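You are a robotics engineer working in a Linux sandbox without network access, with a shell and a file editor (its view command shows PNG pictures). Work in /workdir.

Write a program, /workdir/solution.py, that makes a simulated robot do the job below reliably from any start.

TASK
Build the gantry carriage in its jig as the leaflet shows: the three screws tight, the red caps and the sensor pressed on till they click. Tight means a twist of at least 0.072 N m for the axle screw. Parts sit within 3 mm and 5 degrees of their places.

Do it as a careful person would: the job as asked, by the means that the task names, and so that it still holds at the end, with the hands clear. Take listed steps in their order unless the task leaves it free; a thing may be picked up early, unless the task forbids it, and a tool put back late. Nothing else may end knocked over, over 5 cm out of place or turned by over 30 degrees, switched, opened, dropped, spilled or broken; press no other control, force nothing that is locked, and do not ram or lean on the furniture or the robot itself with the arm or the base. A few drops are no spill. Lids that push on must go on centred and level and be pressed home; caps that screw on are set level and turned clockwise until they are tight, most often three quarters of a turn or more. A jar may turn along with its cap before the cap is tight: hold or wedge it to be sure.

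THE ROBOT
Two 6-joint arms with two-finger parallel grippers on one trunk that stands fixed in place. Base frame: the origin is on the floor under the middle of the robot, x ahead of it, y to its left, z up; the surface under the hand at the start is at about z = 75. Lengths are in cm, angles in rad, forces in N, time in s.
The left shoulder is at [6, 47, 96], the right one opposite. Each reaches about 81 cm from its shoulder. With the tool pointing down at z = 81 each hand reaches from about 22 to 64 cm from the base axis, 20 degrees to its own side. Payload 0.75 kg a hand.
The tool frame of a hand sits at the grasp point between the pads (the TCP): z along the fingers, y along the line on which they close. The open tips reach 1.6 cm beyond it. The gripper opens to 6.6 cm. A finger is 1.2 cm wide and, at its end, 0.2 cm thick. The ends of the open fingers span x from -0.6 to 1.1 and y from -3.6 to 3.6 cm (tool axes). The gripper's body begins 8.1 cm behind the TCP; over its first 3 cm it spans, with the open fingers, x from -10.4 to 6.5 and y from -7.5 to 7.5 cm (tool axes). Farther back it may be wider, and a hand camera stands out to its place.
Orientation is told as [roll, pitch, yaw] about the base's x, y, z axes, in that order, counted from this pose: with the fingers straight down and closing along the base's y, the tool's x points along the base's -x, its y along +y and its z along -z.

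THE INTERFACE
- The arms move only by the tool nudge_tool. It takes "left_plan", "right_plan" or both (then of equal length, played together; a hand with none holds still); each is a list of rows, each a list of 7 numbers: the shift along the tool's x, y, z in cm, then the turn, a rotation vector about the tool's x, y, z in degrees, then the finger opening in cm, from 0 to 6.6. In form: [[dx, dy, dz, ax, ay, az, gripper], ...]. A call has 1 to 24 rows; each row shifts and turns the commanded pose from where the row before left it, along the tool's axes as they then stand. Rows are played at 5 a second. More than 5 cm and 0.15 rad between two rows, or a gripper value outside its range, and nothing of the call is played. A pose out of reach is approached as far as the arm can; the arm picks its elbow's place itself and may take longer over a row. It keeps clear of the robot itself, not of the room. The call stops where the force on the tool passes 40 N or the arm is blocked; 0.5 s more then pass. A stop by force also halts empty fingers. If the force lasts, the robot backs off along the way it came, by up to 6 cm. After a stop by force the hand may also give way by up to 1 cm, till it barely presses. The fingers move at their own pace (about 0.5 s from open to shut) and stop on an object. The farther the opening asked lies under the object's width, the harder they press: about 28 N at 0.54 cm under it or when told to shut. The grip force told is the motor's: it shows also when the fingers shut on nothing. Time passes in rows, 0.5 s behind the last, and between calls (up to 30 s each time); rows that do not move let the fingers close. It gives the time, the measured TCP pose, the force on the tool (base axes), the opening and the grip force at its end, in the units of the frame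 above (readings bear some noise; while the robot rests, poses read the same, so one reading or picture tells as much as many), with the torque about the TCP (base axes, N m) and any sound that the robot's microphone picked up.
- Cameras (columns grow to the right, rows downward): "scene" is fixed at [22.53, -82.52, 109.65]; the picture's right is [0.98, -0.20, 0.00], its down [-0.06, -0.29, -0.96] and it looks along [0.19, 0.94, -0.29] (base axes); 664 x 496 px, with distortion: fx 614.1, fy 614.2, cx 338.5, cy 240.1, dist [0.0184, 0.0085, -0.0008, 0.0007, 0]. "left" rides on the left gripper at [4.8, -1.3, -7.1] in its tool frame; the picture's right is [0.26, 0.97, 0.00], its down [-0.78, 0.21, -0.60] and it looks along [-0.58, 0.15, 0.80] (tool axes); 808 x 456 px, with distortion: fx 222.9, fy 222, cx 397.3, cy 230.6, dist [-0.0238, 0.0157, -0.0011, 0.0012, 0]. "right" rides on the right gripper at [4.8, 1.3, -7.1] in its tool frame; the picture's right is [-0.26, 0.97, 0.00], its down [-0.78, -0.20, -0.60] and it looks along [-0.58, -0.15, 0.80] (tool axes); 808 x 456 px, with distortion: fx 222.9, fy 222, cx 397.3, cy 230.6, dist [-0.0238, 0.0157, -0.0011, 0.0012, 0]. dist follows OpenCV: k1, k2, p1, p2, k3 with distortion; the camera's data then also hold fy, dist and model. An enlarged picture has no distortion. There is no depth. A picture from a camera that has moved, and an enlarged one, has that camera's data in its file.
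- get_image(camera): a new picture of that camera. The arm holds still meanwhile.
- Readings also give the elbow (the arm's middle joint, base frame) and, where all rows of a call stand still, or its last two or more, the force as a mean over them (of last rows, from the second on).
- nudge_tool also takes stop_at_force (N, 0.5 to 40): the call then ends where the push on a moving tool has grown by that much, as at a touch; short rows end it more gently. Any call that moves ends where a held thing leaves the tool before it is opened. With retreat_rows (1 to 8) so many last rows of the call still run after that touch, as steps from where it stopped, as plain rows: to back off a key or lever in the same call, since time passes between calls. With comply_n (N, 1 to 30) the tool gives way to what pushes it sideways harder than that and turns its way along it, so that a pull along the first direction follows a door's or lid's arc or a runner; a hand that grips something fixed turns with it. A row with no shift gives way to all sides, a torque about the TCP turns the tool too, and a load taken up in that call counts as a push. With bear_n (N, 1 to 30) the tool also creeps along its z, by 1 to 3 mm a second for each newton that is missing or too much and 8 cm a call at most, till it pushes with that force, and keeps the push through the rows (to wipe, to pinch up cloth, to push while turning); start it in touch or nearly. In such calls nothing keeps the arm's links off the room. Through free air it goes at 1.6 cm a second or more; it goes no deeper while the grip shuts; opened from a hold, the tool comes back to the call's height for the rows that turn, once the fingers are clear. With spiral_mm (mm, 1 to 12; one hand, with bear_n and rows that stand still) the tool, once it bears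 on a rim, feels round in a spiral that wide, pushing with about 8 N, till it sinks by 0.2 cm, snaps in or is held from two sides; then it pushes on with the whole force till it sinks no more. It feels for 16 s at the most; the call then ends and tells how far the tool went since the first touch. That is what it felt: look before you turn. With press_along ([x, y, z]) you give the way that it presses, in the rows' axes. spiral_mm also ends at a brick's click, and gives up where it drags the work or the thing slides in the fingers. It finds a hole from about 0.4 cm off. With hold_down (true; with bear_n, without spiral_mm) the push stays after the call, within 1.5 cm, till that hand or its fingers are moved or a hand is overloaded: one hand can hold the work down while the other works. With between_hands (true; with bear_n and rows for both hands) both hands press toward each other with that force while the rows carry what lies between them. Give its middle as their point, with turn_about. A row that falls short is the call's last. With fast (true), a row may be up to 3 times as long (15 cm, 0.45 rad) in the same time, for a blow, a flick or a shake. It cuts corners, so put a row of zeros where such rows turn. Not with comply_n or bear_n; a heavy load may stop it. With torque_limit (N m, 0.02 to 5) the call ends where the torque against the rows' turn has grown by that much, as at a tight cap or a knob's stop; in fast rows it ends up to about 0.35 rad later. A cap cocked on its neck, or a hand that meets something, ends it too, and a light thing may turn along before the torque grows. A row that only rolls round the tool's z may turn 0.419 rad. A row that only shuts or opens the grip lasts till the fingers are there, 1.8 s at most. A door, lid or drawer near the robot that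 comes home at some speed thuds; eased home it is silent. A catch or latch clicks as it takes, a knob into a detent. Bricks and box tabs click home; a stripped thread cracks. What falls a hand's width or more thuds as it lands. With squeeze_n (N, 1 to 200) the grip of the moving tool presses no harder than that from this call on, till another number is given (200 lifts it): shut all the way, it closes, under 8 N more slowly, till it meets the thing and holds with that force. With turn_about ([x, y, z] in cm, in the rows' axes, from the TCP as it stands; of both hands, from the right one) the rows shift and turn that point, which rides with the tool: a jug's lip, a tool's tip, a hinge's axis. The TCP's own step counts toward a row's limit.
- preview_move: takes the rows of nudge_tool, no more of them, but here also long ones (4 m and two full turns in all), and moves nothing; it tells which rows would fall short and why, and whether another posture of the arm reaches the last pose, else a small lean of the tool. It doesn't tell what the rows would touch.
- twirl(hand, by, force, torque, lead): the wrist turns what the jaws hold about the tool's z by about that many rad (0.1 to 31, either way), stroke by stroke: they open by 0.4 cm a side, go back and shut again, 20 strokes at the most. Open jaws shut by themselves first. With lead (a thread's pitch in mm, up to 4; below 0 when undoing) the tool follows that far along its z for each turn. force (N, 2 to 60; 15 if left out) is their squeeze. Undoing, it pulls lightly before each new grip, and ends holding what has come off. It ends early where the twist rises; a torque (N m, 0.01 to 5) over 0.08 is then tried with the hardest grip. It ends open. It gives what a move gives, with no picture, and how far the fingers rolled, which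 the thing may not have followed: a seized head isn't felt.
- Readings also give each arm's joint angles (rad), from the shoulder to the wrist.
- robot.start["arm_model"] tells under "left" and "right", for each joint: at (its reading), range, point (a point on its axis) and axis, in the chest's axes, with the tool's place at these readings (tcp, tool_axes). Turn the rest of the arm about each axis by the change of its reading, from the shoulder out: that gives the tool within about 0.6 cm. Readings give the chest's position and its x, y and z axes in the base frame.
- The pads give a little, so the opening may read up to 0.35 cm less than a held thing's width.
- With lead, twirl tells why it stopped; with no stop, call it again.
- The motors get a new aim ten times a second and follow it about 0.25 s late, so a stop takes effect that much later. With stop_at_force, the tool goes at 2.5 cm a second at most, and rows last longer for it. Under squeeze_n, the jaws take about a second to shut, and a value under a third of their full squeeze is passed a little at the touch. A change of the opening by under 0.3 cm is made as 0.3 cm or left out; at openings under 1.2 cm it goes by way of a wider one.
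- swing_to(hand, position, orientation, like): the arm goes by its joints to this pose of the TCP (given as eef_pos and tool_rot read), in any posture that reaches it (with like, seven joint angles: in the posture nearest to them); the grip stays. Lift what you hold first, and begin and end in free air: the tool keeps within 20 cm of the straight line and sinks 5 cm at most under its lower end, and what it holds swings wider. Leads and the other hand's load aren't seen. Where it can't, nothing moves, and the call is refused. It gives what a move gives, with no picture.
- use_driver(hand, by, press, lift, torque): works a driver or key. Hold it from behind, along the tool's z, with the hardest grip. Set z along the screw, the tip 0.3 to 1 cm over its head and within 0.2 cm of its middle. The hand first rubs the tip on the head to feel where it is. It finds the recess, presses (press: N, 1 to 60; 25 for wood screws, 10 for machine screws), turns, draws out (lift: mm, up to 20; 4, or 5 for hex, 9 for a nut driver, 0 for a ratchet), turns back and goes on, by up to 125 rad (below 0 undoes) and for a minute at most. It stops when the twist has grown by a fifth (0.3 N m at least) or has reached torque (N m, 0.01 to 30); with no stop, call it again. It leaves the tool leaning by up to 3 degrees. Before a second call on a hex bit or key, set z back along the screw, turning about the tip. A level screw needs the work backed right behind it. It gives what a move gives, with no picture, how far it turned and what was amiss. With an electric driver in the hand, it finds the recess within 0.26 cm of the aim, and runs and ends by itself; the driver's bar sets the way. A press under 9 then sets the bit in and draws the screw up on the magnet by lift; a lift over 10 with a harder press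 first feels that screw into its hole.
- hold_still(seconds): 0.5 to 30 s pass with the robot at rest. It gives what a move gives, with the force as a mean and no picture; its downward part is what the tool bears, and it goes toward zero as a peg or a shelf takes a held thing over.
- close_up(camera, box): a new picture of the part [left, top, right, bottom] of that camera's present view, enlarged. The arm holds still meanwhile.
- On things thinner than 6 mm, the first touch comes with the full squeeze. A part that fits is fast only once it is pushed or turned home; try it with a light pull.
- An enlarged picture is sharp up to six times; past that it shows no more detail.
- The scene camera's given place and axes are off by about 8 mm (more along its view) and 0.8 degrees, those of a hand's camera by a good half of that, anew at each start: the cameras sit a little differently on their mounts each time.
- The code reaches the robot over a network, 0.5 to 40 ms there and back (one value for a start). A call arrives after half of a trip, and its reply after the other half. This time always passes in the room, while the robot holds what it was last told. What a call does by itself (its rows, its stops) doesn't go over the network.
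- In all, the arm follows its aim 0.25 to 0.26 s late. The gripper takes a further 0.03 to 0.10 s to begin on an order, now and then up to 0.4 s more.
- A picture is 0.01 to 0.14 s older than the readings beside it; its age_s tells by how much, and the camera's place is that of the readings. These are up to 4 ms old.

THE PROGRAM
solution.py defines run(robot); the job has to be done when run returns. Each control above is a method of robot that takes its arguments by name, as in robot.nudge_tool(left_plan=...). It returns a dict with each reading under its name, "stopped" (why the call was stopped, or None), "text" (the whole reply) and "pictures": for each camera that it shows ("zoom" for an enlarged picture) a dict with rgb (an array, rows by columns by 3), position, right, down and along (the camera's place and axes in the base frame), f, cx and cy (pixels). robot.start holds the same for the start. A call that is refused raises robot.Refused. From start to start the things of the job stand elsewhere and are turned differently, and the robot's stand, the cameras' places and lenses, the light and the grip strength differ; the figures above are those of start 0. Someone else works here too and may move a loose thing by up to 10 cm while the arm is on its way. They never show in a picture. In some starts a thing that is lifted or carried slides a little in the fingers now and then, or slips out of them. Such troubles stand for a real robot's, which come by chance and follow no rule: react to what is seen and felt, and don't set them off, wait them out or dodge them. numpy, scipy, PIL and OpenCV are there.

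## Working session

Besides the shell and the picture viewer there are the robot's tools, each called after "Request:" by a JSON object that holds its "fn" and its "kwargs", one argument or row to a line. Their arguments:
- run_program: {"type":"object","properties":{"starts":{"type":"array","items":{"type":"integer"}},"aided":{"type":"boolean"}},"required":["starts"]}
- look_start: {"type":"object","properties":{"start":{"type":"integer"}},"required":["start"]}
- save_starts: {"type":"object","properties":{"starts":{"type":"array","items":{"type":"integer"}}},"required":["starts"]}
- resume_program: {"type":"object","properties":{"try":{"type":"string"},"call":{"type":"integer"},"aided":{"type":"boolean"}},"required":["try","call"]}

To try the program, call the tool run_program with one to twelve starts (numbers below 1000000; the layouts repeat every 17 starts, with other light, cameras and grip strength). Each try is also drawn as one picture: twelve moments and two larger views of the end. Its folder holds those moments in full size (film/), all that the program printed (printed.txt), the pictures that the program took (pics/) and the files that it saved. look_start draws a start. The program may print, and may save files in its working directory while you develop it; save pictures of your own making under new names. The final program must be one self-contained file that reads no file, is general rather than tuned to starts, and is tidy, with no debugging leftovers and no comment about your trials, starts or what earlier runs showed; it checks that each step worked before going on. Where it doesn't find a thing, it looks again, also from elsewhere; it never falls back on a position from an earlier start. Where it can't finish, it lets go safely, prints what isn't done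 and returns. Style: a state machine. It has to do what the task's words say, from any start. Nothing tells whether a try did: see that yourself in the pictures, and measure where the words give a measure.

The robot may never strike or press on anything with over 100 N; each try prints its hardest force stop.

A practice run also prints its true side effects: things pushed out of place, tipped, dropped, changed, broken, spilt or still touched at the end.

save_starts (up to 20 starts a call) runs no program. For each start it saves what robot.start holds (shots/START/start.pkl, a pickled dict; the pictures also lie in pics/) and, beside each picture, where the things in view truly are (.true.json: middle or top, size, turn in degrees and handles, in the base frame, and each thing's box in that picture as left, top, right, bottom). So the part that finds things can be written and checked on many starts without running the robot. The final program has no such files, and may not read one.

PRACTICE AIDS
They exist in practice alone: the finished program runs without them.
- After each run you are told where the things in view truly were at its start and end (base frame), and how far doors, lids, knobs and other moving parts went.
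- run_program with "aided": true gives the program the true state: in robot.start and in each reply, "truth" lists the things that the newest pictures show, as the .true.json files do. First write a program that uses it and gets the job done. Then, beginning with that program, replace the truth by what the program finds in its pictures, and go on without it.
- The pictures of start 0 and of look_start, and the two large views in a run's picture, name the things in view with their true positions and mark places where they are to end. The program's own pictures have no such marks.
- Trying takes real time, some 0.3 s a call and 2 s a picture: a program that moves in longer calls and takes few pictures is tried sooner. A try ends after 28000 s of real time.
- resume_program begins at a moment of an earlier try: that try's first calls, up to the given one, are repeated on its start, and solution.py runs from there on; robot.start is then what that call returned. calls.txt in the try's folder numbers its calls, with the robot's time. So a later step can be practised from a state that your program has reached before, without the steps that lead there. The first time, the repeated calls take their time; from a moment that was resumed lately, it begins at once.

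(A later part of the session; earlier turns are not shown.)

View /workdir/v/a.png

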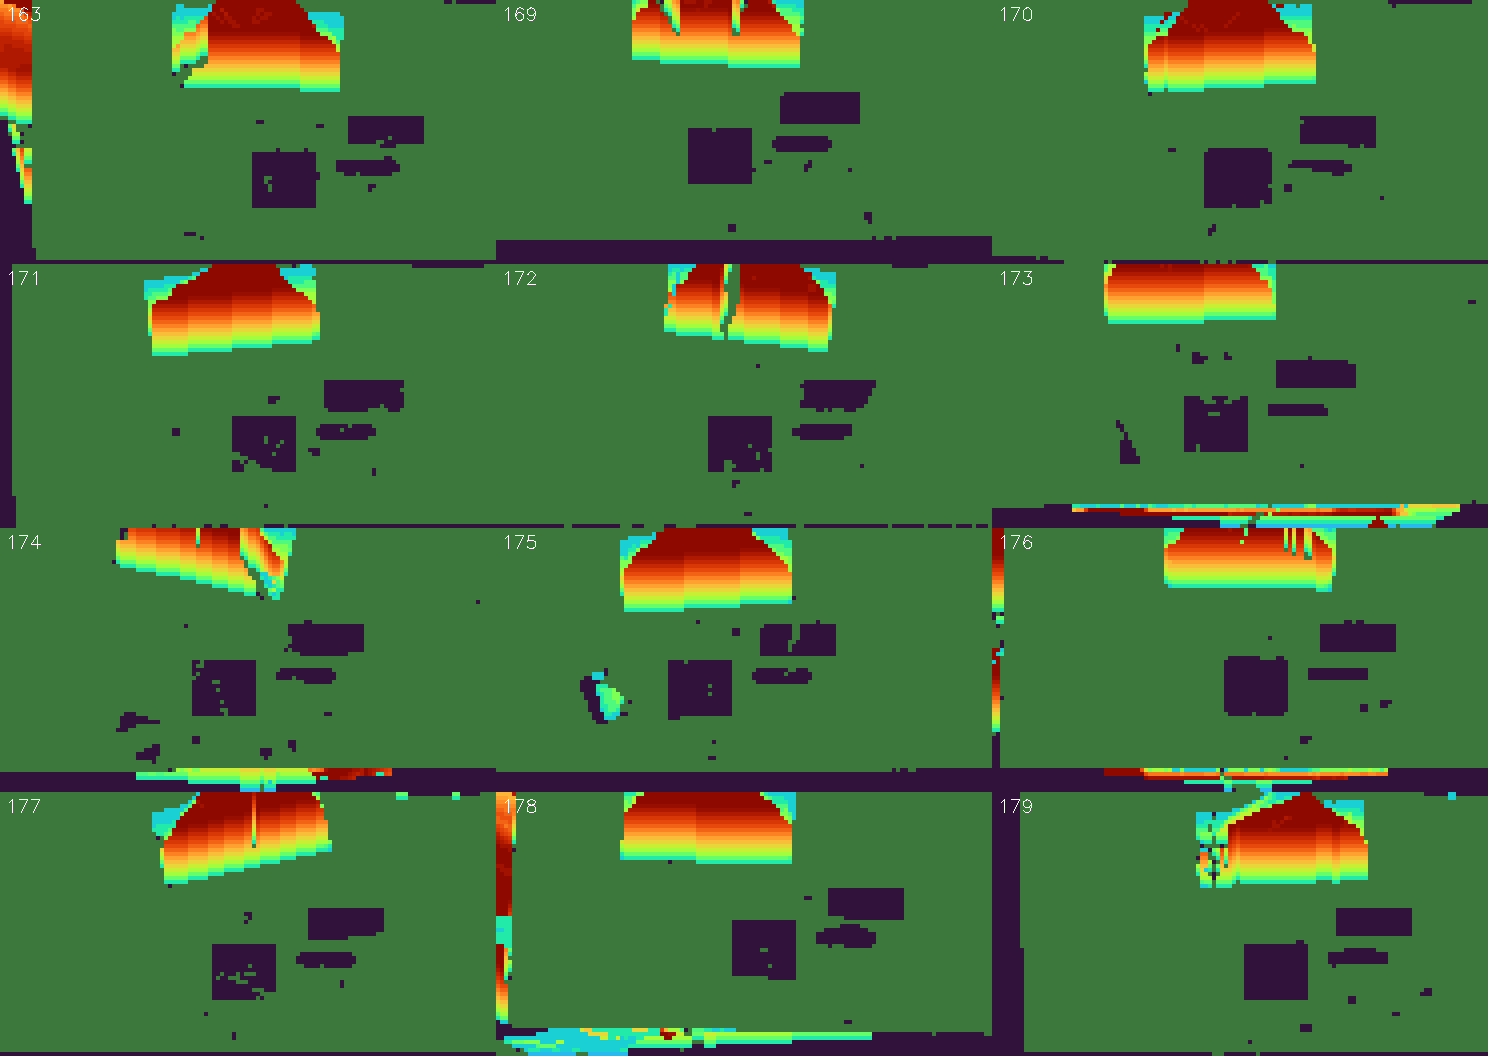

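```bash
cd /workdir; awk '/^CLEAR/{f=1} f' runs/061_start169/log.txt | cut -c1-170 | grep -v "way \[" | head -90; echo ......; awk '/axle screw in the front post/{f=1} f' runs/061_start169/log.txt | grep -v "way \[\|pic #" | cut -c1-170 | head -70
```

```text
CLEAR call 145 t 150.9 w 166 
    move right axle screw RELAY rough 43.2 [62.56 -3.66 75.28] [37.6  -9.61 75.28] tilts [52, 52]
APPROACH call 145 t 150.9 w 173 
      pic #61
      pic #62
    edges 0.14 [-0.06 -0.81  0.38]
    located 0.02 [42.28  5.97  0.  ]
    edges 0.12 [ 1.22 -0.47 -0.03]
      pic #63
NEXT_STEP call 151 t 164.2 w 186 
CLEAR call 151 t 164.2 w 186 
SEARCH call 151 t 164.2 w 186 
      pic #64
      pic #65
      pic #66
      pic #67
      pic #68
      pic #69
      pic #70
      pic #71
      pic #72
    identify round spacer 0.09 0.19 [47.04 16.12 75.56] grey
    identify axle screw 0.75 0.50 [47.87 16.47 75.45] grey
      pic #73
    identify round spacer 0.18 0.43 [47.9  17.12 75.56] grey
    identify axle screw 0.72 0.49 [48.55 16.88 75.45] grey
      pic #74
      pic #75
      pic #76
      pic #77
      pic #78
      pic #79
      pic #80
      pic #81
      pic #82
      pic #83
      pic #84
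      pic #85
      pic #86
      pic #87
      pic #88
      pic #89
      pic #90
      pic #91
      pic #92
parts [4, 2, 3, 1, 2, 2, 2, 1]
NEXT_STEP call 237 t 255.3 w 278 
CLEAR call 237 t 255.3 w 278 
SEARCH call 237 t 255.3 w 278 
      pic #93
      pic #94
      pic #95
      pic #96
      pic #97
      pic #98
      pic #99
      pic #100
      pic #101
      pic #102
      pic #103
      pic #104
      pic #105
      pic #106
    identify home sensor 0.00 0.36 [ 51.86 -14.92  75.84] black
      pic #107
      pic #108
      pic #109
      pic #110
      pic #111
      pic #112
      pic #113
      pic #114
      pic #115
      pic #116
      pic #117
    identify home sensor 0.00 0.14 [ 50.06 -12.21  76.14] black
      pic #118
      pic #119
      pic #120
parts [4, 2, 3, 1, 2, 2, 2, 1]
NEXT_STEP call 321 t 341.2 w 358 
CLEAR call 321 t 341.2 w 358 
STEP_DONE call 321 t 341.2 w 360 
NEXT_STEP call 321 t 341.2 w 360 
PLAN call 321 t 341.2 w 360 lower round spacer on the rear left post
    move left round spacer FIT  1.5 [47.57 34.2  75.06] [48.37 10.06 76.46] tilts [20, 20]
APPROACH call 321 t 341.2 w 361 
      pic #121
      pic #122
    located 1.00 [0.02 0.09 1.29]
......
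PLAN call 730 t 828.6 w 1088 axle screw in the front post
    no move for []
SEARCH call 730 t 828.6 w 1088 
    identify idler cap 0.38 0.75 [43.68 -6.87 75.61] red
    identify home sensor 0.00 0.36 [48.22 -5.   75.84] black
    identify round spacer 0.50 0.23 [ 48.94 -10.65  75.56] grey
    identify axle screw 0.69 0.42 [ 49.51 -11.19  75.45] grey
    identify round spacer 0.38 0.18 [ 47.   -19.93  75.56] grey
    identify axle screw 0.50 0.50 [ 46.3  -20.07  75.45] grey
    identify round spacer 0.37 0.23 [ 46.89 -17.48  75.56] grey
    identify axle screw 0.41 0.45 [ 46.28 -18.64  75.45] grey
    identify round spacer 0.32 0.23 [ 46.87 -15.74  75.56] grey
    identify axle screw 0.40 0.45 [ 46.25 -16.95  75.45] grey
parts [0, 0, 0, 0, 0, 2, 2, 1]
NEXT_STEP call 816 t 918.3 w 1174 
PLAN call 816 t 918.3 w 1174 axle screw in the front post
    no move for []
SEARCH call 816 t 918.3 w 1174 
    identify round spacer 0.05 0.73 [40.26 -4.32 75.56] grey
    identify axle screw 0.70 0.77 [40.37 -2.73 75.76] grey
    identify idler cap 1.00 0.95 [43.6  -5.95 75.61] red
    identify idler cap 1.00 0.95 [ 41.72 -26.75  75.61] red
    identify idler cap 0.00 0.55 [63.19 -8.46 75.61] red
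    identify home sensor 0.00 0.35 [44.85 -4.74 75.84] red
parts [0, 0, 0, 0, 1, 2, 2, 1]
NEXT_STEP call 903 t 1004.0 w 1255 
PLAN call 903 t 1004.0 w 1255 axle screw in the front post
    move right axle screw RELAY rough 7.9 [40.33 -3.45 76.1 ] [ 33.53 -16.08  76.1 ] tilts [30, 30]
APPROACH call 903 t 1004.0 w 1259 
    edges 0.52 [-0.88 -0.24 -0.05]
    located -0.45 [14.35  5.16  0.  ]
    edges 0.47 [ 0.04 -0.42  0.06]
NEXT_STEP call 908 t 1012.5 w 1266 
PLAN call 908 t 1012.5 w 1266 axle screw in the front post
    no move for []
SEARCH call 908 t 1012.5 w 1266 
    identify belt idler 0.89 0.99 [26.75  2.86 75.76] blue
    identify idler cap 1.00 0.98 [43.59 -5.95 75.61] red
    identify home sensor 0.87 0.99 [ 42.34 -15.79  75.84] black
    identify idler cap 1.00 0.97 [ 41.66 -26.77  75.61] red
    identify hexagon spacer 0.14 0.29 [ 52.92 -28.92  75.56] yellow
    identify belt idler 0.04 0.19 [ 50.03 -18.85  75.76] grey
    identify idler cap 1.00 0.96 [43.58 -5.86 75.61] red
    identify belt idler 0.85 1.00 [ 29.2  -31.23  75.76] blue
    identify hexagon spacer 0.29 0.34 [ 53.37 -17.8   75.56] yellow
parts [0, 0, 0, 0, 0, 2, 2, 1]
NEXT_STEP call 998 t 1097.5 w 1354 
PLAN call 998 t 1097.5 w 1355 axle screw in the front post
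    no move for []
SEARCH call 998 t 1097.5 w 1355 
    identify idler cap 0.33 0.65 [43.58 -5.94 75.61] red
parts [0, 0, 0, 0, 0, 2, 2, 1]
NEXT_STEP call 1079 t 1181.2 w 1422 
PLAN call 1079 t 1181.2 w 1422 axle screw in the front post
    no move for []
SEARCH call 1079 t 1181.2 w 1422 
```

```bash
cd /workdir; awk '/^CLEAR/{f=1} f' runs/061_start176/log.txt | cut -c1-170 | grep -v "way \[" | head -75; echo ......; awk '/axle screw in the front post/{f=1} f' runs/061_start176/log.txt | grep -v "way \[\|pic #" | cut -c1-170 | head -50
```

```text
CLEAR call 156 t 158.4 w 172 
    move right axle screw RELAY rough 10.0 [62.32 -0.23 75.18] [ 30.24 -28.83  75.18] tilts [41, 41]
APPROACH call 156 t 158.4 w 175 
      pic #71
      pic #72
    edges 0.71 [ 0.12 -1.68  1.82]
    located 0.98 [ 0.16 -1.91  1.82]
      step [-0.09 -1.85 -2.35] [-0.72  0.49 -0.09] None [2.5 1.1 2.6]
      pic #73
    edges 0.54 [ 0.3   1.05 -3.  ]
    located 0.97 [-0.11  0.95  0.  ]
PICK call 164 t 171.7 w 187 
      step [3.39 0.49 5.47] [ 0.26 -0.46  0.04] None [-6.7 -5.2  2.3]
      step [ 0.26 -0.07  0.17] [0.15 0.02 0.23] None [-5.2 -5.1 -0.9]
      step [2.21 1.78 5.04] [ 0.43 -0.38  0.29] 5 [1.  0.4 4.6]
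      step [ 0.96  0.22 -0.84] [ 0.2   0.51 -0.14] 5 [-11.4  -8.8  15.1]
    felt -0.14 [0.96 0.22 1.38]
      step [0.16 0.18 1.39] [-0.05  0.63  0.32] 0 [-3.7 -5.8 -0.4]
      step [ 0.39 -1.4  -1.29] [-0.51  0.34 -0.4 ] 1 [ 3.3  4.7 -1.2]
    gripped 0.71 [ 0.06 -1.08  0.46]
SET_DOWN call 173 t 179.9 w 195 
      !! 175 stopped in row 8 (right hand): the held thing left the tool; the comma []
laying the parts ready: the right arm was stopped: stopped in row 8 (right hand): the held thing left the tool; the commanded pose is now the measured one
RECOVER call 176 t 188.8 w 205 
      pic #74
      pic #75
    identify round spacer 0.16 0.88 [ 25.18 -33.75  75.46] grey
    identify axle screw 0.44 0.97 [ 25.39 -33.47  75.35] grey
      pic #76
    identify idler cap 0.97 1.00 [ 27.28 -11.35  75.51] red
NEXT_STEP call 183 t 192.4 w 211 
CLEAR call 183 t 192.4 w 211 
SEARCH call 183 t 192.4 w 211 
      pic #77
      pic #78
      pic #79
    identify round spacer 0.09 0.48 [53.38 28.19 75.46] grey
    identify axle screw 0.52 0.54 [54.18 27.32 75.35] grey
      pic #80
      pic #81
    identify round spacer 0.18 0.24 [62.89 17.04 75.46] grey
    identify guide wheel 0.13 0.70 [61.78 18.32 75.51] grey
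    identify axle screw 0.28 0.42 [61.28 17.89 75.35] grey
      pic #82
      pic #83
      pic #84
      pic #85
      pic #86
      pic #87
      pic #88
      pic #89
      pic #90
    identify idler cap 0.00 0.65 [27.12 -9.77 75.51] red
      pic #91
      pic #92
      pic #93
      pic #94
    identify round spacer 0.13 0.93 [ 25.91 -33.    75.46] grey
    identify axle screw 0.94 1.00 [ 25.43 -33.4   75.35] grey
      pic #95
      pic #96
    identify round spacer 0.12 0.23 [ 46.72 -31.74  75.46] grey
    identify axle screw 0.99 0.33 [ 46.77 -31.57  75.35] grey
      pic #97
      pic #98
      pic #99
    identify round spacer 0.21 0.83 [ 54.3  -13.41  75.46] grey
    identify axle screw 0.93 0.99 [ 54.49 -12.39  75.35] grey
      pic #100
      pic #101
    identify idler cap 0.96 0.95 [ 27.12 -11.23  75.51] red
      pic #102
      pic #103
      pic #104
    identify round spacer 0.12 0.18 [ 46.71 -18.21  75.46] grey
......
PLAN call 693 t 808.3 w 1028 axle screw in the front post
    no move for []
SEARCH call 693 t 808.3 w 1028 
    identify idler cap 1.00 0.95 [56.91 -7.24 75.51] red
    identify idler cap 1.00 0.93 [ 27.2  -11.11  75.51] red
    identify idler cap 1.00 0.90 [56.73 -7.38 75.51] red
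    identify idler cap 1.00 0.93 [56.66 -7.33 75.51] red
    identify idler cap 0.21 0.76 [56.42 -7.49 75.51] red
    identify idler cap 1.00 0.92 [56.74 -7.28 75.51] red
    identify hexagon spacer 0.10 0.70 [ 50.85 -38.31  75.46] yellow
    identify hexagon spacer 0.75 0.20 [ 52.18 -22.68  75.46] yellow
    identify idler cap 0.14 0.73 [56.34 -7.92 75.51] red
    identify idler cap 1.00 0.92 [ 27.13 -11.18  75.51] red
    identify round spacer 0.10 0.82 [ 25.97 -32.88  75.46] grey
    identify axle screw 0.81 0.99 [ 25.32 -33.46  75.35] grey
    identify idler cap 0.98 0.92 [ 27.21 -11.25  75.51] red
parts [0, 0, 0, 0, 1, 2, 2, 1]
NEXT_STEP call 790 t 901.9 w 1116 
PLAN call 790 t 901.9 w 1116 axle screw in the front post
    move right axle screw FIT  3.2 [ 24.65 -33.06  75.18] [40.96 -4.27 79.46] tilts [33, 45]
APPROACH call 790 t 901.9 w 1116 
    edges 0.25 [-1.1   0.44 -0.97]
    located -0.16 [ -7.03 -14.56   0.  ]
    edges 0.05 [ 0.62  0.4  -0.29]
NEXT_STEP call 795 t 908.3 w 1124 
PLAN call 795 t 908.3 w 1124 axle screw in the front post
    no move for []
SEARCH call 795 t 908.3 w 1124 
    identify idler cap 0.46 0.76 [ 27.22 -10.93  75.51] red
    identify round spacer 0.20 0.28 [ 46.23 -20.14  75.46] grey
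    identify axle screw 0.66 0.45 [ 45.74 -20.3   75.35] grey
    identify round spacer 0.19 0.41 [ 46.91 -17.98  75.46] grey
    identify axle screw 0.63 0.45 [ 46.1  -18.42  75.35] grey
    identify idler cap 0.16 0.74 [57.43 -7.02 75.51] red
    identify idler cap 1.00 0.94 [56.76 -7.26 75.51] red
    identify round spacer 0.08 0.44 [ 46.16 -31.24  75.46] grey
    identify axle screw 0.61 0.31 [ 46.3  -30.84  75.35] grey
    identify round spacer 0.05 0.96 [ 25.14 -33.47  75.46] grey
    identify axle screw 0.56 1.00 [ 25.31 -33.47  75.35] grey
parts [0, 0, 0, 0, 0, 2, 2, 1]
NEXT_STEP call 883 t 998.8 w 1211 
PLAN call 883 t 998.8 w 1211 axle screw in the front post
    no move for []
SEARCH call 883 t 998.8 w 1211 
    identify idler cap 1.00 0.90 [ 27.06 -11.44  75.51] red
    identify home sensor 0.90 0.99 [ 31.44 -16.36  75.74] black
    identify idler cap 1.00 0.91 [56.72 -7.26 75.51] red
    identify round spacer 0.21 0.90 [ 25.63 -32.84  75.46] grey
    identify axle screw 0.96 1.00 [ 25.4  -33.38  75.35] grey
    identify belt idler 0.88 0.98 [ 39.16 -30.46  75.66] blue
```

```bash
cd /workdir/dev; cat m.py; cat off.py; grep -n -B3 "identify axle screw.* 25\.\|located -0.16" ../runs/061_start176/log.txt | grep "pic\|screw\|located"; grep -n -B3 "identify axle screw.* 6[23]\." ../runs/061_start169/log.txt
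```

```text
# m.py "run:idx,idx run:idx" cols width gamma
from off import *
ims=[]
for spec in sys.argv[1].split():
    run,idx=spec.split(':'); R=Run(run if 'start' in run else run.replace('_','_start'))
    ims+=[R.show(i%len(R.L),float(sys.argv[4]) if len(sys.argv)>4 else 1) for i in eval('np.r_[%s]'%idx.replace('-',':'))]
mont(ims,cols=int(sys.argv[2]),w=int(sys.argv[3]))
# offline helpers: replay saved pictures
import sys,pickle,json,glob,time; sys.path.insert(0,'/workdir/dev')
from sol import *
np.set_printoptions(precision=2,suppress=True,linewidth=220)
KN={k.name:k for k in (*KINDS,DRIVER)}
class Run:
    def __init__(s,run):
        s.run=run; s.D=pickle.load(open(f'/workdir/runs/{run}/data.pkl','rb')); s.start=s.D['start']; s.no=int(run.split('start')[1])
        s.H={n:Hand(s,n) for n in('left','right')}; s.L=s.D['pics']
    def pic(s,i,last=False):
        p=s.L[i]; h=s.H[p['hand']]; h.joints=p['joints']; h.opening=p['opening']
        h.calibration=[q for q in s.L if q['hand']==p['hand']][-1]['cal'] if last else p['cal']
        d=dict(p['data']); d['rgb']=cv2.imread(f'/workdir/runs/{s.run}/img/{i}.jpg') if d['rgb'] is None else cv2.imdecode(d['rgb'],1); return Picture(h,d)
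    def show(s,i,gamma=1,best=True):
        p=s.pic(i); im=(255*(p.data['rgb']/255.)**gamma).astype('u1'); F={}
        for n,pose,sc in s.L[i]['fits']:
            if n not in F or sc>F[n][1] or not best: F[n]=(pose,sc)
        for k,(n,(pose,sc)) in enumerate(F.items()):
            draw(p,JIG if n=='jig' else fingers(p.opening) if n=='fingers' else KN[n].close_shape,pose,im)
            cv2.putText(im,f'{n} {sc:.2f}',(5,50+25*k),0,.8,(255,255,0),2)
        cv2.putText(im,f'#{i} {p.hand.name} t={s.L[i]["time"]}',(5,22),0,.8,(255,255,0),2)
        return im
def truth(start):
    T={}
    for f in glob.glob(f'/workdir/shots/{start%17}/pics/*.true.json'):
        for t in json.load(open(f))['things']: T[tuple(t['centre'])]=t
    return list(T.values())
def mont(ims,f='/workdir/v/a.png',cols=3,w=None):
    ims=[np.clip(i,0,255).astype('u1') for i in ims]
    if w: ims=[cv2.resize(i,(w,int(w*ims[0].shape[0]/ims[0].shape[1])),interpolation=cv2.INTER_AREA) for i in ims]
    ims+=[ims[0]*0]*(-len(ims)%cols)
    cv2.imwrite(f,np.vstack([np.hstack(ims[k:k+cols]) for k in range(0,len(ims),cols)])[:,:,::-1])
def draw(p,shape,pose,im=None,col=(255,255,0),screens=()):
    im=p.data['rgb'].copy() if im is None else im
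    for u in p.edge_points(shape,pose,screens)[1]: cv2.circle(im,(int(round(u[0])),int(round(u[1]))),1 if p.focal[0]>500 else 0,col,-1)
    return im
if __name__=='__main__':
    # off.py RUN indices cols width gamma
    R=Run(sys.argv[1]); I=eval('np.r_[%s]'%sys.argv[2]); a=sys.argv[3:]+[3,600,1][len(sys.argv)-3:]
    mont([R.show(i%len(R.L),float(a[2])) for i in I],cols=int(a[0]),w=int(a[1]))
141-      pic #74
142-      pic #75
144:    identify axle screw 0.44 0.97 [ 25.39 -33.47  75.35] grey
174-      pic #93
175-      pic #94
177:    identify axle screw 0.94 1.00 [ 25.43 -33.4   75.35] grey
809-      pic #264
810-      pic #265
812:    identify axle screw 0.81 0.99 [ 25.32 -33.46  75.35] grey
821-      pic #267
822-      pic #268
824:    located -0.16 [ -7.03 -14.56   0.  ]
874-      pic #302
875-      pic #303
877:    identify axle screw 0.56 1.00 [ 25.31 -33.47  75.35] grey
903-      pic #319
904-      pic #320
906:    identify axle screw 0.96 1.00 [ 25.4  -33.38  75.35] grey
1005-      pic #378
1006-      pic #379
1008:    identify axle screw 0.54 1.00 [ 25.35 -33.43  75.35] grey
```

```bash
cd /workdir/dev; python3 m.py "061_176:74,75,94,265,267,268,303,320,379 061_169:61,62,63" 3 600 0.8; grep -n -B3 "identify axle screw" ../runs/061_start169/log.txt | head -40
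```

```text
37-    identify belt idler 0.88 0.99 [26.82  2.83 75.76] blue
38-      pic #26
39-    identify round spacer 0.26 0.88 [29.75 -9.58 75.56] grey
40:    identify axle screw 0.97 0.99 [ 30.24 -10.44  75.45] grey
--
51-      pic #35
52-      pic #36
53-    identify round spacer 0.18 0.94 [63.22 -3.87 75.56] grey
54:    identify axle screw 0.95 1.00 [63.41 -3.65 75.45] grey
--
59-    identify belt idler 0.78 0.99 [ 29.42 -31.    75.76] blue
60-      pic #41
61-    identify round spacer 0.19 0.99 [ 32.15 -17.87  75.56] grey
62:    identify axle screw 0.96 0.98 [ 32.11 -18.23  75.45] grey
--
79-      pic #55
80-      pic #56
81-    identify round spacer 0.00 0.60 [ 60.98 -22.1   75.56] yellow
82:    identify axle screw 0.25 0.31 [ 60.26 -23.18  75.45] yellow
--
112-      pic #71
113-      pic #72
114-    identify round spacer 0.09 0.19 [47.04 16.12 75.56] grey
115:    identify axle screw 0.75 0.50 [47.87 16.47 75.45] grey
116-      pic #73
117-    identify round spacer 0.18 0.43 [47.9  17.12 75.56] grey
118:    identify axle screw 0.72 0.49 [48.55 16.88 75.45] grey
--
732-      pic #244
733-      pic #245
734-    identify round spacer 0.50 0.23 [ 48.94 -10.65  75.56] grey
735:    identify axle screw 0.69 0.42 [ 49.51 -11.19  75.45] grey
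736-      pic #246
737-      pic #247
738-    identify round spacer 0.38 0.18 [ 47.   -19.93  75.56] grey
739:    identify axle screw 0.50 0.50 [ 46.3  -20.07  75.45] grey
740-      pic #248
741-    identify round spacer 0.37 0.23 [ 46.89 -17.48  75.56] grey
742:    identify axle screw 0.41 0.45 [ 46.28 -18.64  75.45] grey
743-      pic #249
```

View /workdir/v/a.png

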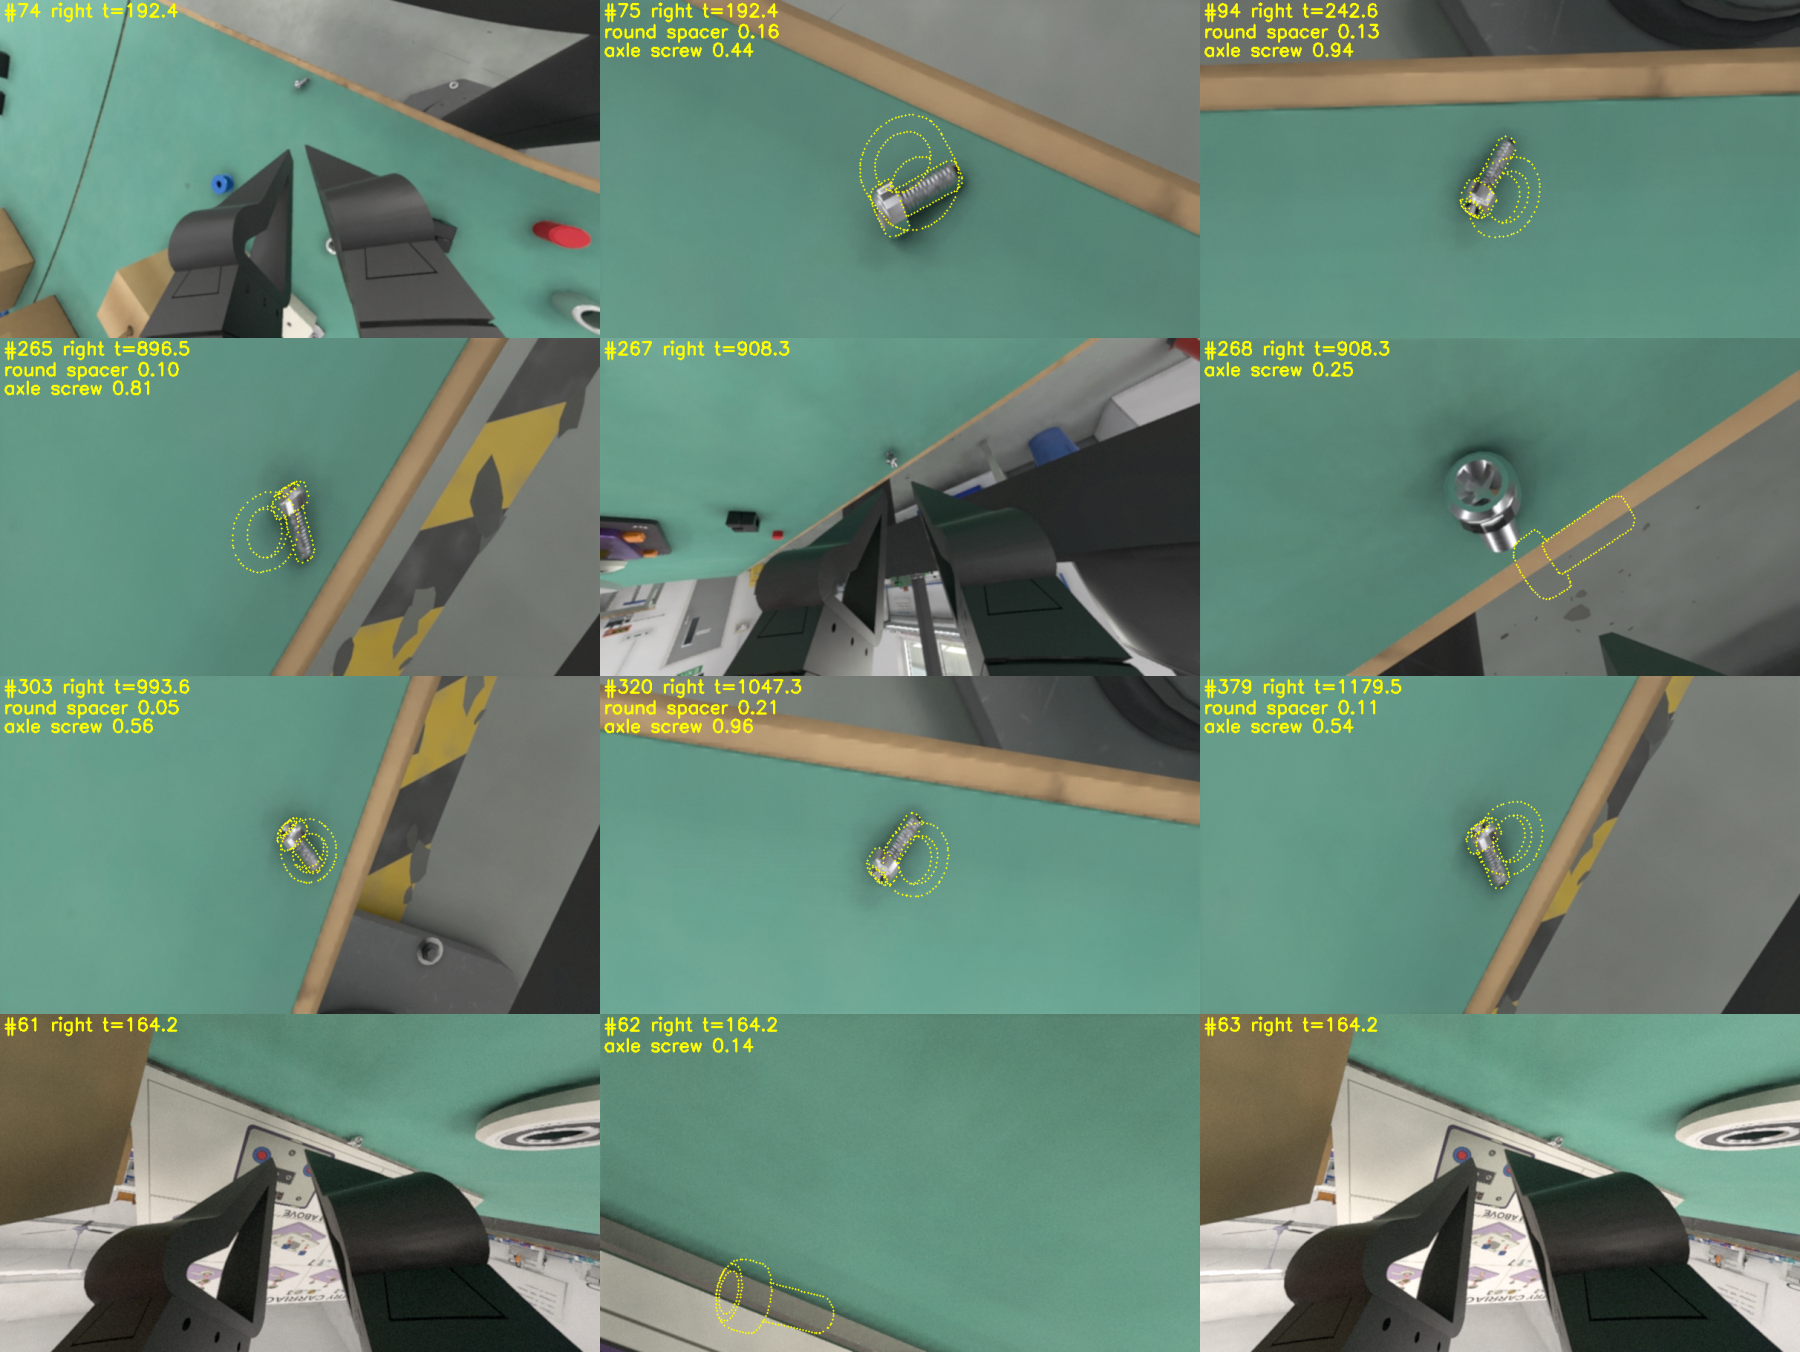

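```bash
cd /workdir; awk '/^CLEAR/{f=1} f' runs/061_start179/log.txt | cut -c1-170 | grep -v "way \[" | head -70; echo ......; awk '/axle screw in the front post/{f=1} f' runs/061_start179/log.txt | grep -v "way \[" | cut -c1-170 | head -120
```

```text
CLEAR call 151 t 155.3 w 182 
    move right axle screw RELAY rough 5.4 [ 40.1  -25.68  75.22] [ 25.53 -26.34  75.22] tilts [27, 27]
APPROACH call 151 t 155.3 w 185 
      pic #67
      pic #68
    edges 0.21 [-0.92 -0.89 -0.29]
    identify axle screw 0.56 0.21 [ 43.39 -22.59  75.39] grey
      pic #69
    identify hexagon spacer 0.10 0.70 [ 51.88 -16.9   75.5 ] yellow
      pic #70
    edges 0.57 [-0.6  -0.13 -0.08]
    located 0.94 [-0.   -2.82  0.  ]
      step [0.84 0.11 0.97] [-0.04 -0.23  0.3 ] None [-1.4 -0.6  2.3]
      pic #71
    edges 0.64 [-0.6  -0.03  0.66]
    located 0.90 [-0.22 -0.03  0.66]
PICK call 160 t 165.9 w 197 
      step [ 0.39  0.38 -0.04] [ 0.08 -0.17  0.35] None [-0.8 -1.   2.2]
      step [1.94 0.9  2.07] [-0.22 -0.41  0.03] 5 [0.2 0.9 1.6]
      step [1.47 0.39 0.19] [-0.34 -0.3  -0.1 ] 5 [-3.1 -2.2 13.2]
      step [ 1.46  0.42 -0.9 ] [-0.29 -0.27 -0.15] 5 [-4.4 -2.9 15.3]
    felt 0.07 [ 1.46  0.42 -0.68]
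      step [ 0.2  -0.22 -0.08] [-0.08  0.04  0.24] 0 [-1.3 -2.8 -0.3]
      step [-0.16 -1.02 -0.5 ] [-0.2   0.14  0.17] 1 [-2.4 -2.   6.4]
    gripped 0.78 [ 0.47 -0.25  1.17]
SET_DOWN call 169 t 173.4 w 204 
      step [-0.37  0.61 -0.44] [ 0.35 -0.03  0.03] 0 [-0.6 -0.6  2.7]
      step [0.6  0.48 1.73] [-0.17  0.1   0.06] 5 [2.1 2.2 0.4]
      step [-1.2  -1.77  0.79] [-0.7   0.55 -0.08] 5 [0.3 2.3 0.8]
      step [0.42 0.24 3.  ] [-0.08  0.32  0.16] 5 [1.7 0.1 2.8]
      step [ 0.15  0.12 -0.47] [-0.28  0.45  0.11] 5 [0.3 1.2 7.8]
NEXT_STEP call 179 t 184.2 w 216 
CLEAR call 179 t 184.2 w 216 
    move right axle screw RELAY rough 4.8 [48.33 -1.25 75.22] [ 25.32 -33.82  75.22] tilts [19, 19]
APPROACH call 179 t 184.2 w 219 
      pic #72
      pic #73
    edges 0.57 [-2.06  0.11 -5.19]
    located 0.79 [ 1.13 -1.25  0.  ]
    edges 0.60 [-2.07  0.17 -5.31]
      step [0.25 1.65 0.26] [ 0.28 -0.08  0.15] None [-1.3 -0.6  2.1]
      pic #74
    edges 0.57 [-1.71 -0.01 -3.7 ]
    located 0.83 [-0.22 -0.06  0.  ]
    edges 0.56 [-0.46 -0.03 -0.94]
PICK call 187 t 197.2 w 230 
      step [ 0.04  0.73 -0.63] [-0.18  0.65  0.19] None [0.7 0.9 1.9]
      step [0.56 1.01 1.96] [0.17 0.06 0.04] 5 [-7.7 -6.8  8.2]
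      step [ 0.44  1.17 -0.94] [-0.36  0.26  0.21] 5 [7.3 5.6 7.2]
    felt 0.26 [ 0.44  1.17 -2.61]
      step [1.67 1.84 1.76] [-0.13  0.09  0.05] 0 [-3.4 -3.8 -0.8]
      step [ 0.63  0.4  -0.11] [-0.35  0.31 -0.04] 0 [-3.4 -3.9 -0.8]
      step [-0.06  0.21 -0.26] [-0.59  0.42  0.4 ] 1 [-2.6 -3.2  3.9]
    gripped 0.78 [ 2.75 -1.31  1.92]
      !! 195 stopped in row 4 (right hand): the held thing left the tool; the comma []
laying the parts ready: the right arm was stopped: stopped in row 4 (right hand): the held thing left the tool; the commanded pose is now the measured one
RECOVER call 196 t 205.4 w 236 
      pic #75
      pic #76
    identify round spacer 0.09 0.84 [49.81 -5.59 75.5 ] grey
    edges 0.58 [0.1  0.22 0.74]
    identify axle screw 0.95 0.97 [50.41 -5.43 75.39] grey
NEXT_STEP call 202 t 209.2 w 241 
CLEAR call 202 t 209.2 w 241 
STEP_DONE call 202 t 209.2 w 243 
NEXT_STEP call 202 t 209.2 w 243 
PLAN call 202 t 209.2 w 243 lower round spacer on the rear left post
    move right round spacer FIT  1.7 [26.7  -9.05 75.  ] [42.98 -4.6  76.4 ] tilts [10, 10]
APPROACH call 202 t 209.2 w 244 
      pic #77
......
PLAN call 552 t 660.1 w 848 axle screw in the front post
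    move right axle screw RELAY  12.1 [ 50.99 -10.09  75.22] [25.32  2.96 75.22] tilts [7, 7]
APPROACH call 552 t 660.1 w 850 
      pic #167
      pic #168
      pic #169
    edges 0.50 [-1.96  3.77 -8.32]
    located 0.95 [-0.2   0.24  0.  ]
      step [ 2.38 -0.71  1.66] [ 0.44 -0.2  -0.14] None [-6.5 -5.2  2.4]
      step [-0.32 -3.58 -4.92] [-0.14  0.09 -0.55] None [-6.9 -4.7 -1. ]
      step [0.86 0.31 0.21] [ 0.19 -0.26 -0.08] None [-5.9 -4.  -0.2]
      pic #170
    edges 0.59 [-2.26  3.91 -7.71]
    located 0.95 [-0.25 -0.23  0.  ]
PICK call 562 t 671.3 w 860 
      step [-0.23 -0.72 -2.09] [-0.44  0.49 -0.1 ] None [ 7.8  5.6 -0.9]
      step [-0.34 -0.62 -1.69] [-0.44  0.49 -0.1 ] None [-0.1 -0.5 -0.8]
      step [1.81 1.26 4.92] [-0.2   0.23  0.15] 5 [-2.6 -2.   1.2]
      step [ 0.47  1.   -0.66] [ 0.25 -0.14  0.08] 5 [-13.  -10.7  12.4]
    felt 0.04 [ 0.47  1.   -0.43]
      step [0.13 0.26 1.89] [ 0.17 -0.05 -0.08] 0 [ 1.3  0.3 -2. ]
      step [-1.72 -2.35 -3.15] [-0.19  0.17 -0.1 ] 0 [-6.9 -5.7 -0.2]
      step [-1.01 -0.34  0.  ] [0.14 0.14 0.09] 0 [ 7.8  6.3 -1.3]
      step [ 0.81 -0.61 -0.25] [ 0.02 -0.32 -0.24] 0 [-6.2 -5.2 -0.7]
      step [-0.59 -0.71 -0.65] [-0.21  0.23 -0.02] 1 [5.4 5.2 1.6]
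    gripped 0.78 [-0.5  -0.24  2.13]
      pic #171
    held 0.64 [-2.33 -0.21  5.82] [ -3.12 -23.84  -0.52]
SET_DOWN call 575 t 681.8 w 869 
      step [1.   1.89 2.26] [ 0.58 -0.15 -0.05] 0 [-1.  -3.3  2.3]
      step [0.84 1.16 1.98] [ 0.42 -0.07 -0.05] 5 [-0.6 -1.5  2.1]
      step [0.92 0.4  0.96] [ 0.28 -0.13  0.06] 5 [-0.3 -0.6  1.6]
      step [0.77 0.39 1.39] [ 0.18 -0.07  0.06] 5 [0.6 0.4 2.5]
      step [0.98 0.82 0.3 ] [ 0.29 -0.12  0.08] 5 [-0.2 -2.6  4.5]
      step [ 0.88  0.71 -0.9 ] [ 0.28 -0.12  0.08] 5 [-0.3  0.4  5.8]
NEXT_STEP call 587 t 697.3 w 883 
PLAN call 587 t 697.3 w 883 axle screw in the front post
    move right axle screw FIT  3.5 [25.35  2.75 75.22] [35.83 -8.83 79.5 ] tilts [23, 55]
APPROACH call 587 t 697.3 w 884 
      pic #172
      pic #173
    edges 0.66 [-0.05  0.26 -0.07]
    located 0.95 [ 0.43 -0.36 -0.07]
      step [-0.54 -1.34 -1.87] [-0.3  -0.39 -0.2 ] None [-1.2 -1.7  2.3]
      pic #174
    edges 0.65 [-0.14  0.4  -0.17]
    located 0.93 [-0.37  0.51 -0.17]
PICK call 595 t 706.6 w 891 
      step [-1.28  1.35  0.45] [ 0.7  -0.33 -0.11] None [-3.7 -7.4  2.4]
      step [-0.4  -0.22 -0.21] [ 0.44 -0.4  -0.03] None [-3.  -4.6  0.7]
      step [-0.35 -0.39 -0.62] [ 0.14 -0.36 -0.37] 5 [1.5 0.9 2. ]
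    felt 0.48 [-0.35 -0.39 -4.83]
      step [ 0.57 -0.35 -0.46] [0.1  0.04 0.03] 0 [ 3.8  5.7 -4.7]
      step [-0.68  0.01  0.08] [-0.17  0.45  0.41] 1 [ 3.6  5.5 -1.2]
    gripped 0.0 [-1.91 -0.25 -2.15]
axle screw in the front post: the axle screw was not gripped
RECOVER call 601 t 711.3 w 894 
      pic #175
NEXT_STEP call 606 t 715.0 w 897 
PLAN call 606 t 715.0 w 897 axle screw in the front post
    move right axle screw FIT  5.7 [25.28  3.75 75.22] [35.83 -8.83 79.5 ] tilts [28, 50]
APPROACH call 606 t 715.0 w 898 
      pic #176
      pic #177
    edges 0.79 [0.42 0.16 0.68]
    located 0.89 [-1.27 -6.08  0.68]
    edges 0.80 [0.42 0.04 0.6 ]
NEXT_STEP call 610 t 717.3 w 901 
PLAN call 610 t 717.3 w 901 axle screw in the front post
    move left axle screw FIT  4.1 [25.16  3.14 75.22] [35.83 -8.83 79.5 ] tilts [38, 40]
APPROACH call 610 t 717.3 w 901 
      pic #178
      pic #179
    edges 0.68 [ 0.87 -0.16  0.78]
    located 0.93 [ 1.59 -0.07  0.78]
      step [-0.31 -0.02  0.51] [0.23 0.12 0.09] None [ 0.8 -2.1  1.5]
      pic #180
    edges 0.73 [ 0.47 -0.49  0.35]
    located 0.92 [ 0.58 -0.03  0.35]
PICK call 620 t 733.5 w 913 
      step [-0.8   1.63  0.25] [ 0.77  0.52 -0.54] None [-4.2  6.   2.1]
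      step [ 0.73 -0.09 -0.15] [ 0.42 -0.   -0.27] None [ 1.2 -3.4 -1.3]
      step [-1.56  0.41  0.62] [ 0.45  0.74 -0.35] 5 [0.  0.4 1.5]
      step [-0.88 -0.69  2.48] [ 0.24  0.11 -0.59] 5 [-4.5  6.1  8.1]
      step [-0.92 -0.61 -0.98] [ 0.23  0.22 -0.53] 5 [ 0.6 -0.5  7.7]
    felt 0.00 [-0.92 -0.61 -0.04]
      step [-0.73 -0.27  1.09] [ 0.37  0.11 -0.41] 0 [-0.8  1.6 -2.9]
      step [-1.54  0.14 -0.85] [ 0.41  0.51 -0.49] 1 [ 4.7 -5.3  0.5]
    gripped 0.78 [-1.88 -0.2  -0.05]
      pic #181
    held 0.85 [-0.04 -0.33 -0.87] [ 1.58 -0.97 -0.54]
FIT call 631 t 741.8 w 922 
      pic #182
    held 0.80 [-0.18  0.21 -0.08] [ 0.67 -0.9  -1.94]
    unmoved 0.76
      pic #183
    support 0.92 [ 0.04 -0.65  1.19] [-0.05  0.21  0.04]
      step [ 0.59 -1.47  3.07] [-0.4  -0.45 -0.53] None [-2.8  8.9  2.8]
      step [-0.12  0.62 -1.49] [ 0.18 -0.17 -0.25] None [-0.1 -0.4 -3.7]
      step [-0.66  1.16 -1.49] [ 0.48  0.14 -0.19] None [ 1.9 -6.3 -0.2]
      !! 639 stopped in row 12 (left hand): the held thing left the tool; the comma []
axle screw in the front post: the left arm was stopped: stopped in row 12 (left hand): the held thing left the tool; the commanded pose is now the measured one
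RECOVER call 640 t 754.6 w 954 
      pic #184
      pic #185
    identify round spacer 0.00 0.57 [ 45.08 -25.42  75.5 ] grey
    identify axle screw 0.59 0.38 [ 44.7  -26.41  75.39] grey
      pic #186
    identify round spacer 0.05 0.66 [48.24 -2.3  75.5 ] grey
    identify axle screw 0.41 0.76 [48.07 -3.07 75.7 ] grey
NEXT_STEP call 647 t 758.5 w 962 
PLAN call 647 t 758.5 w 962 axle screw in the front post
    no move for []
SEARCH call 647 t 758.5 w 962 
      pic #187
      pic #188
      pic #189
      pic #190
      pic #191
      pic #192
```

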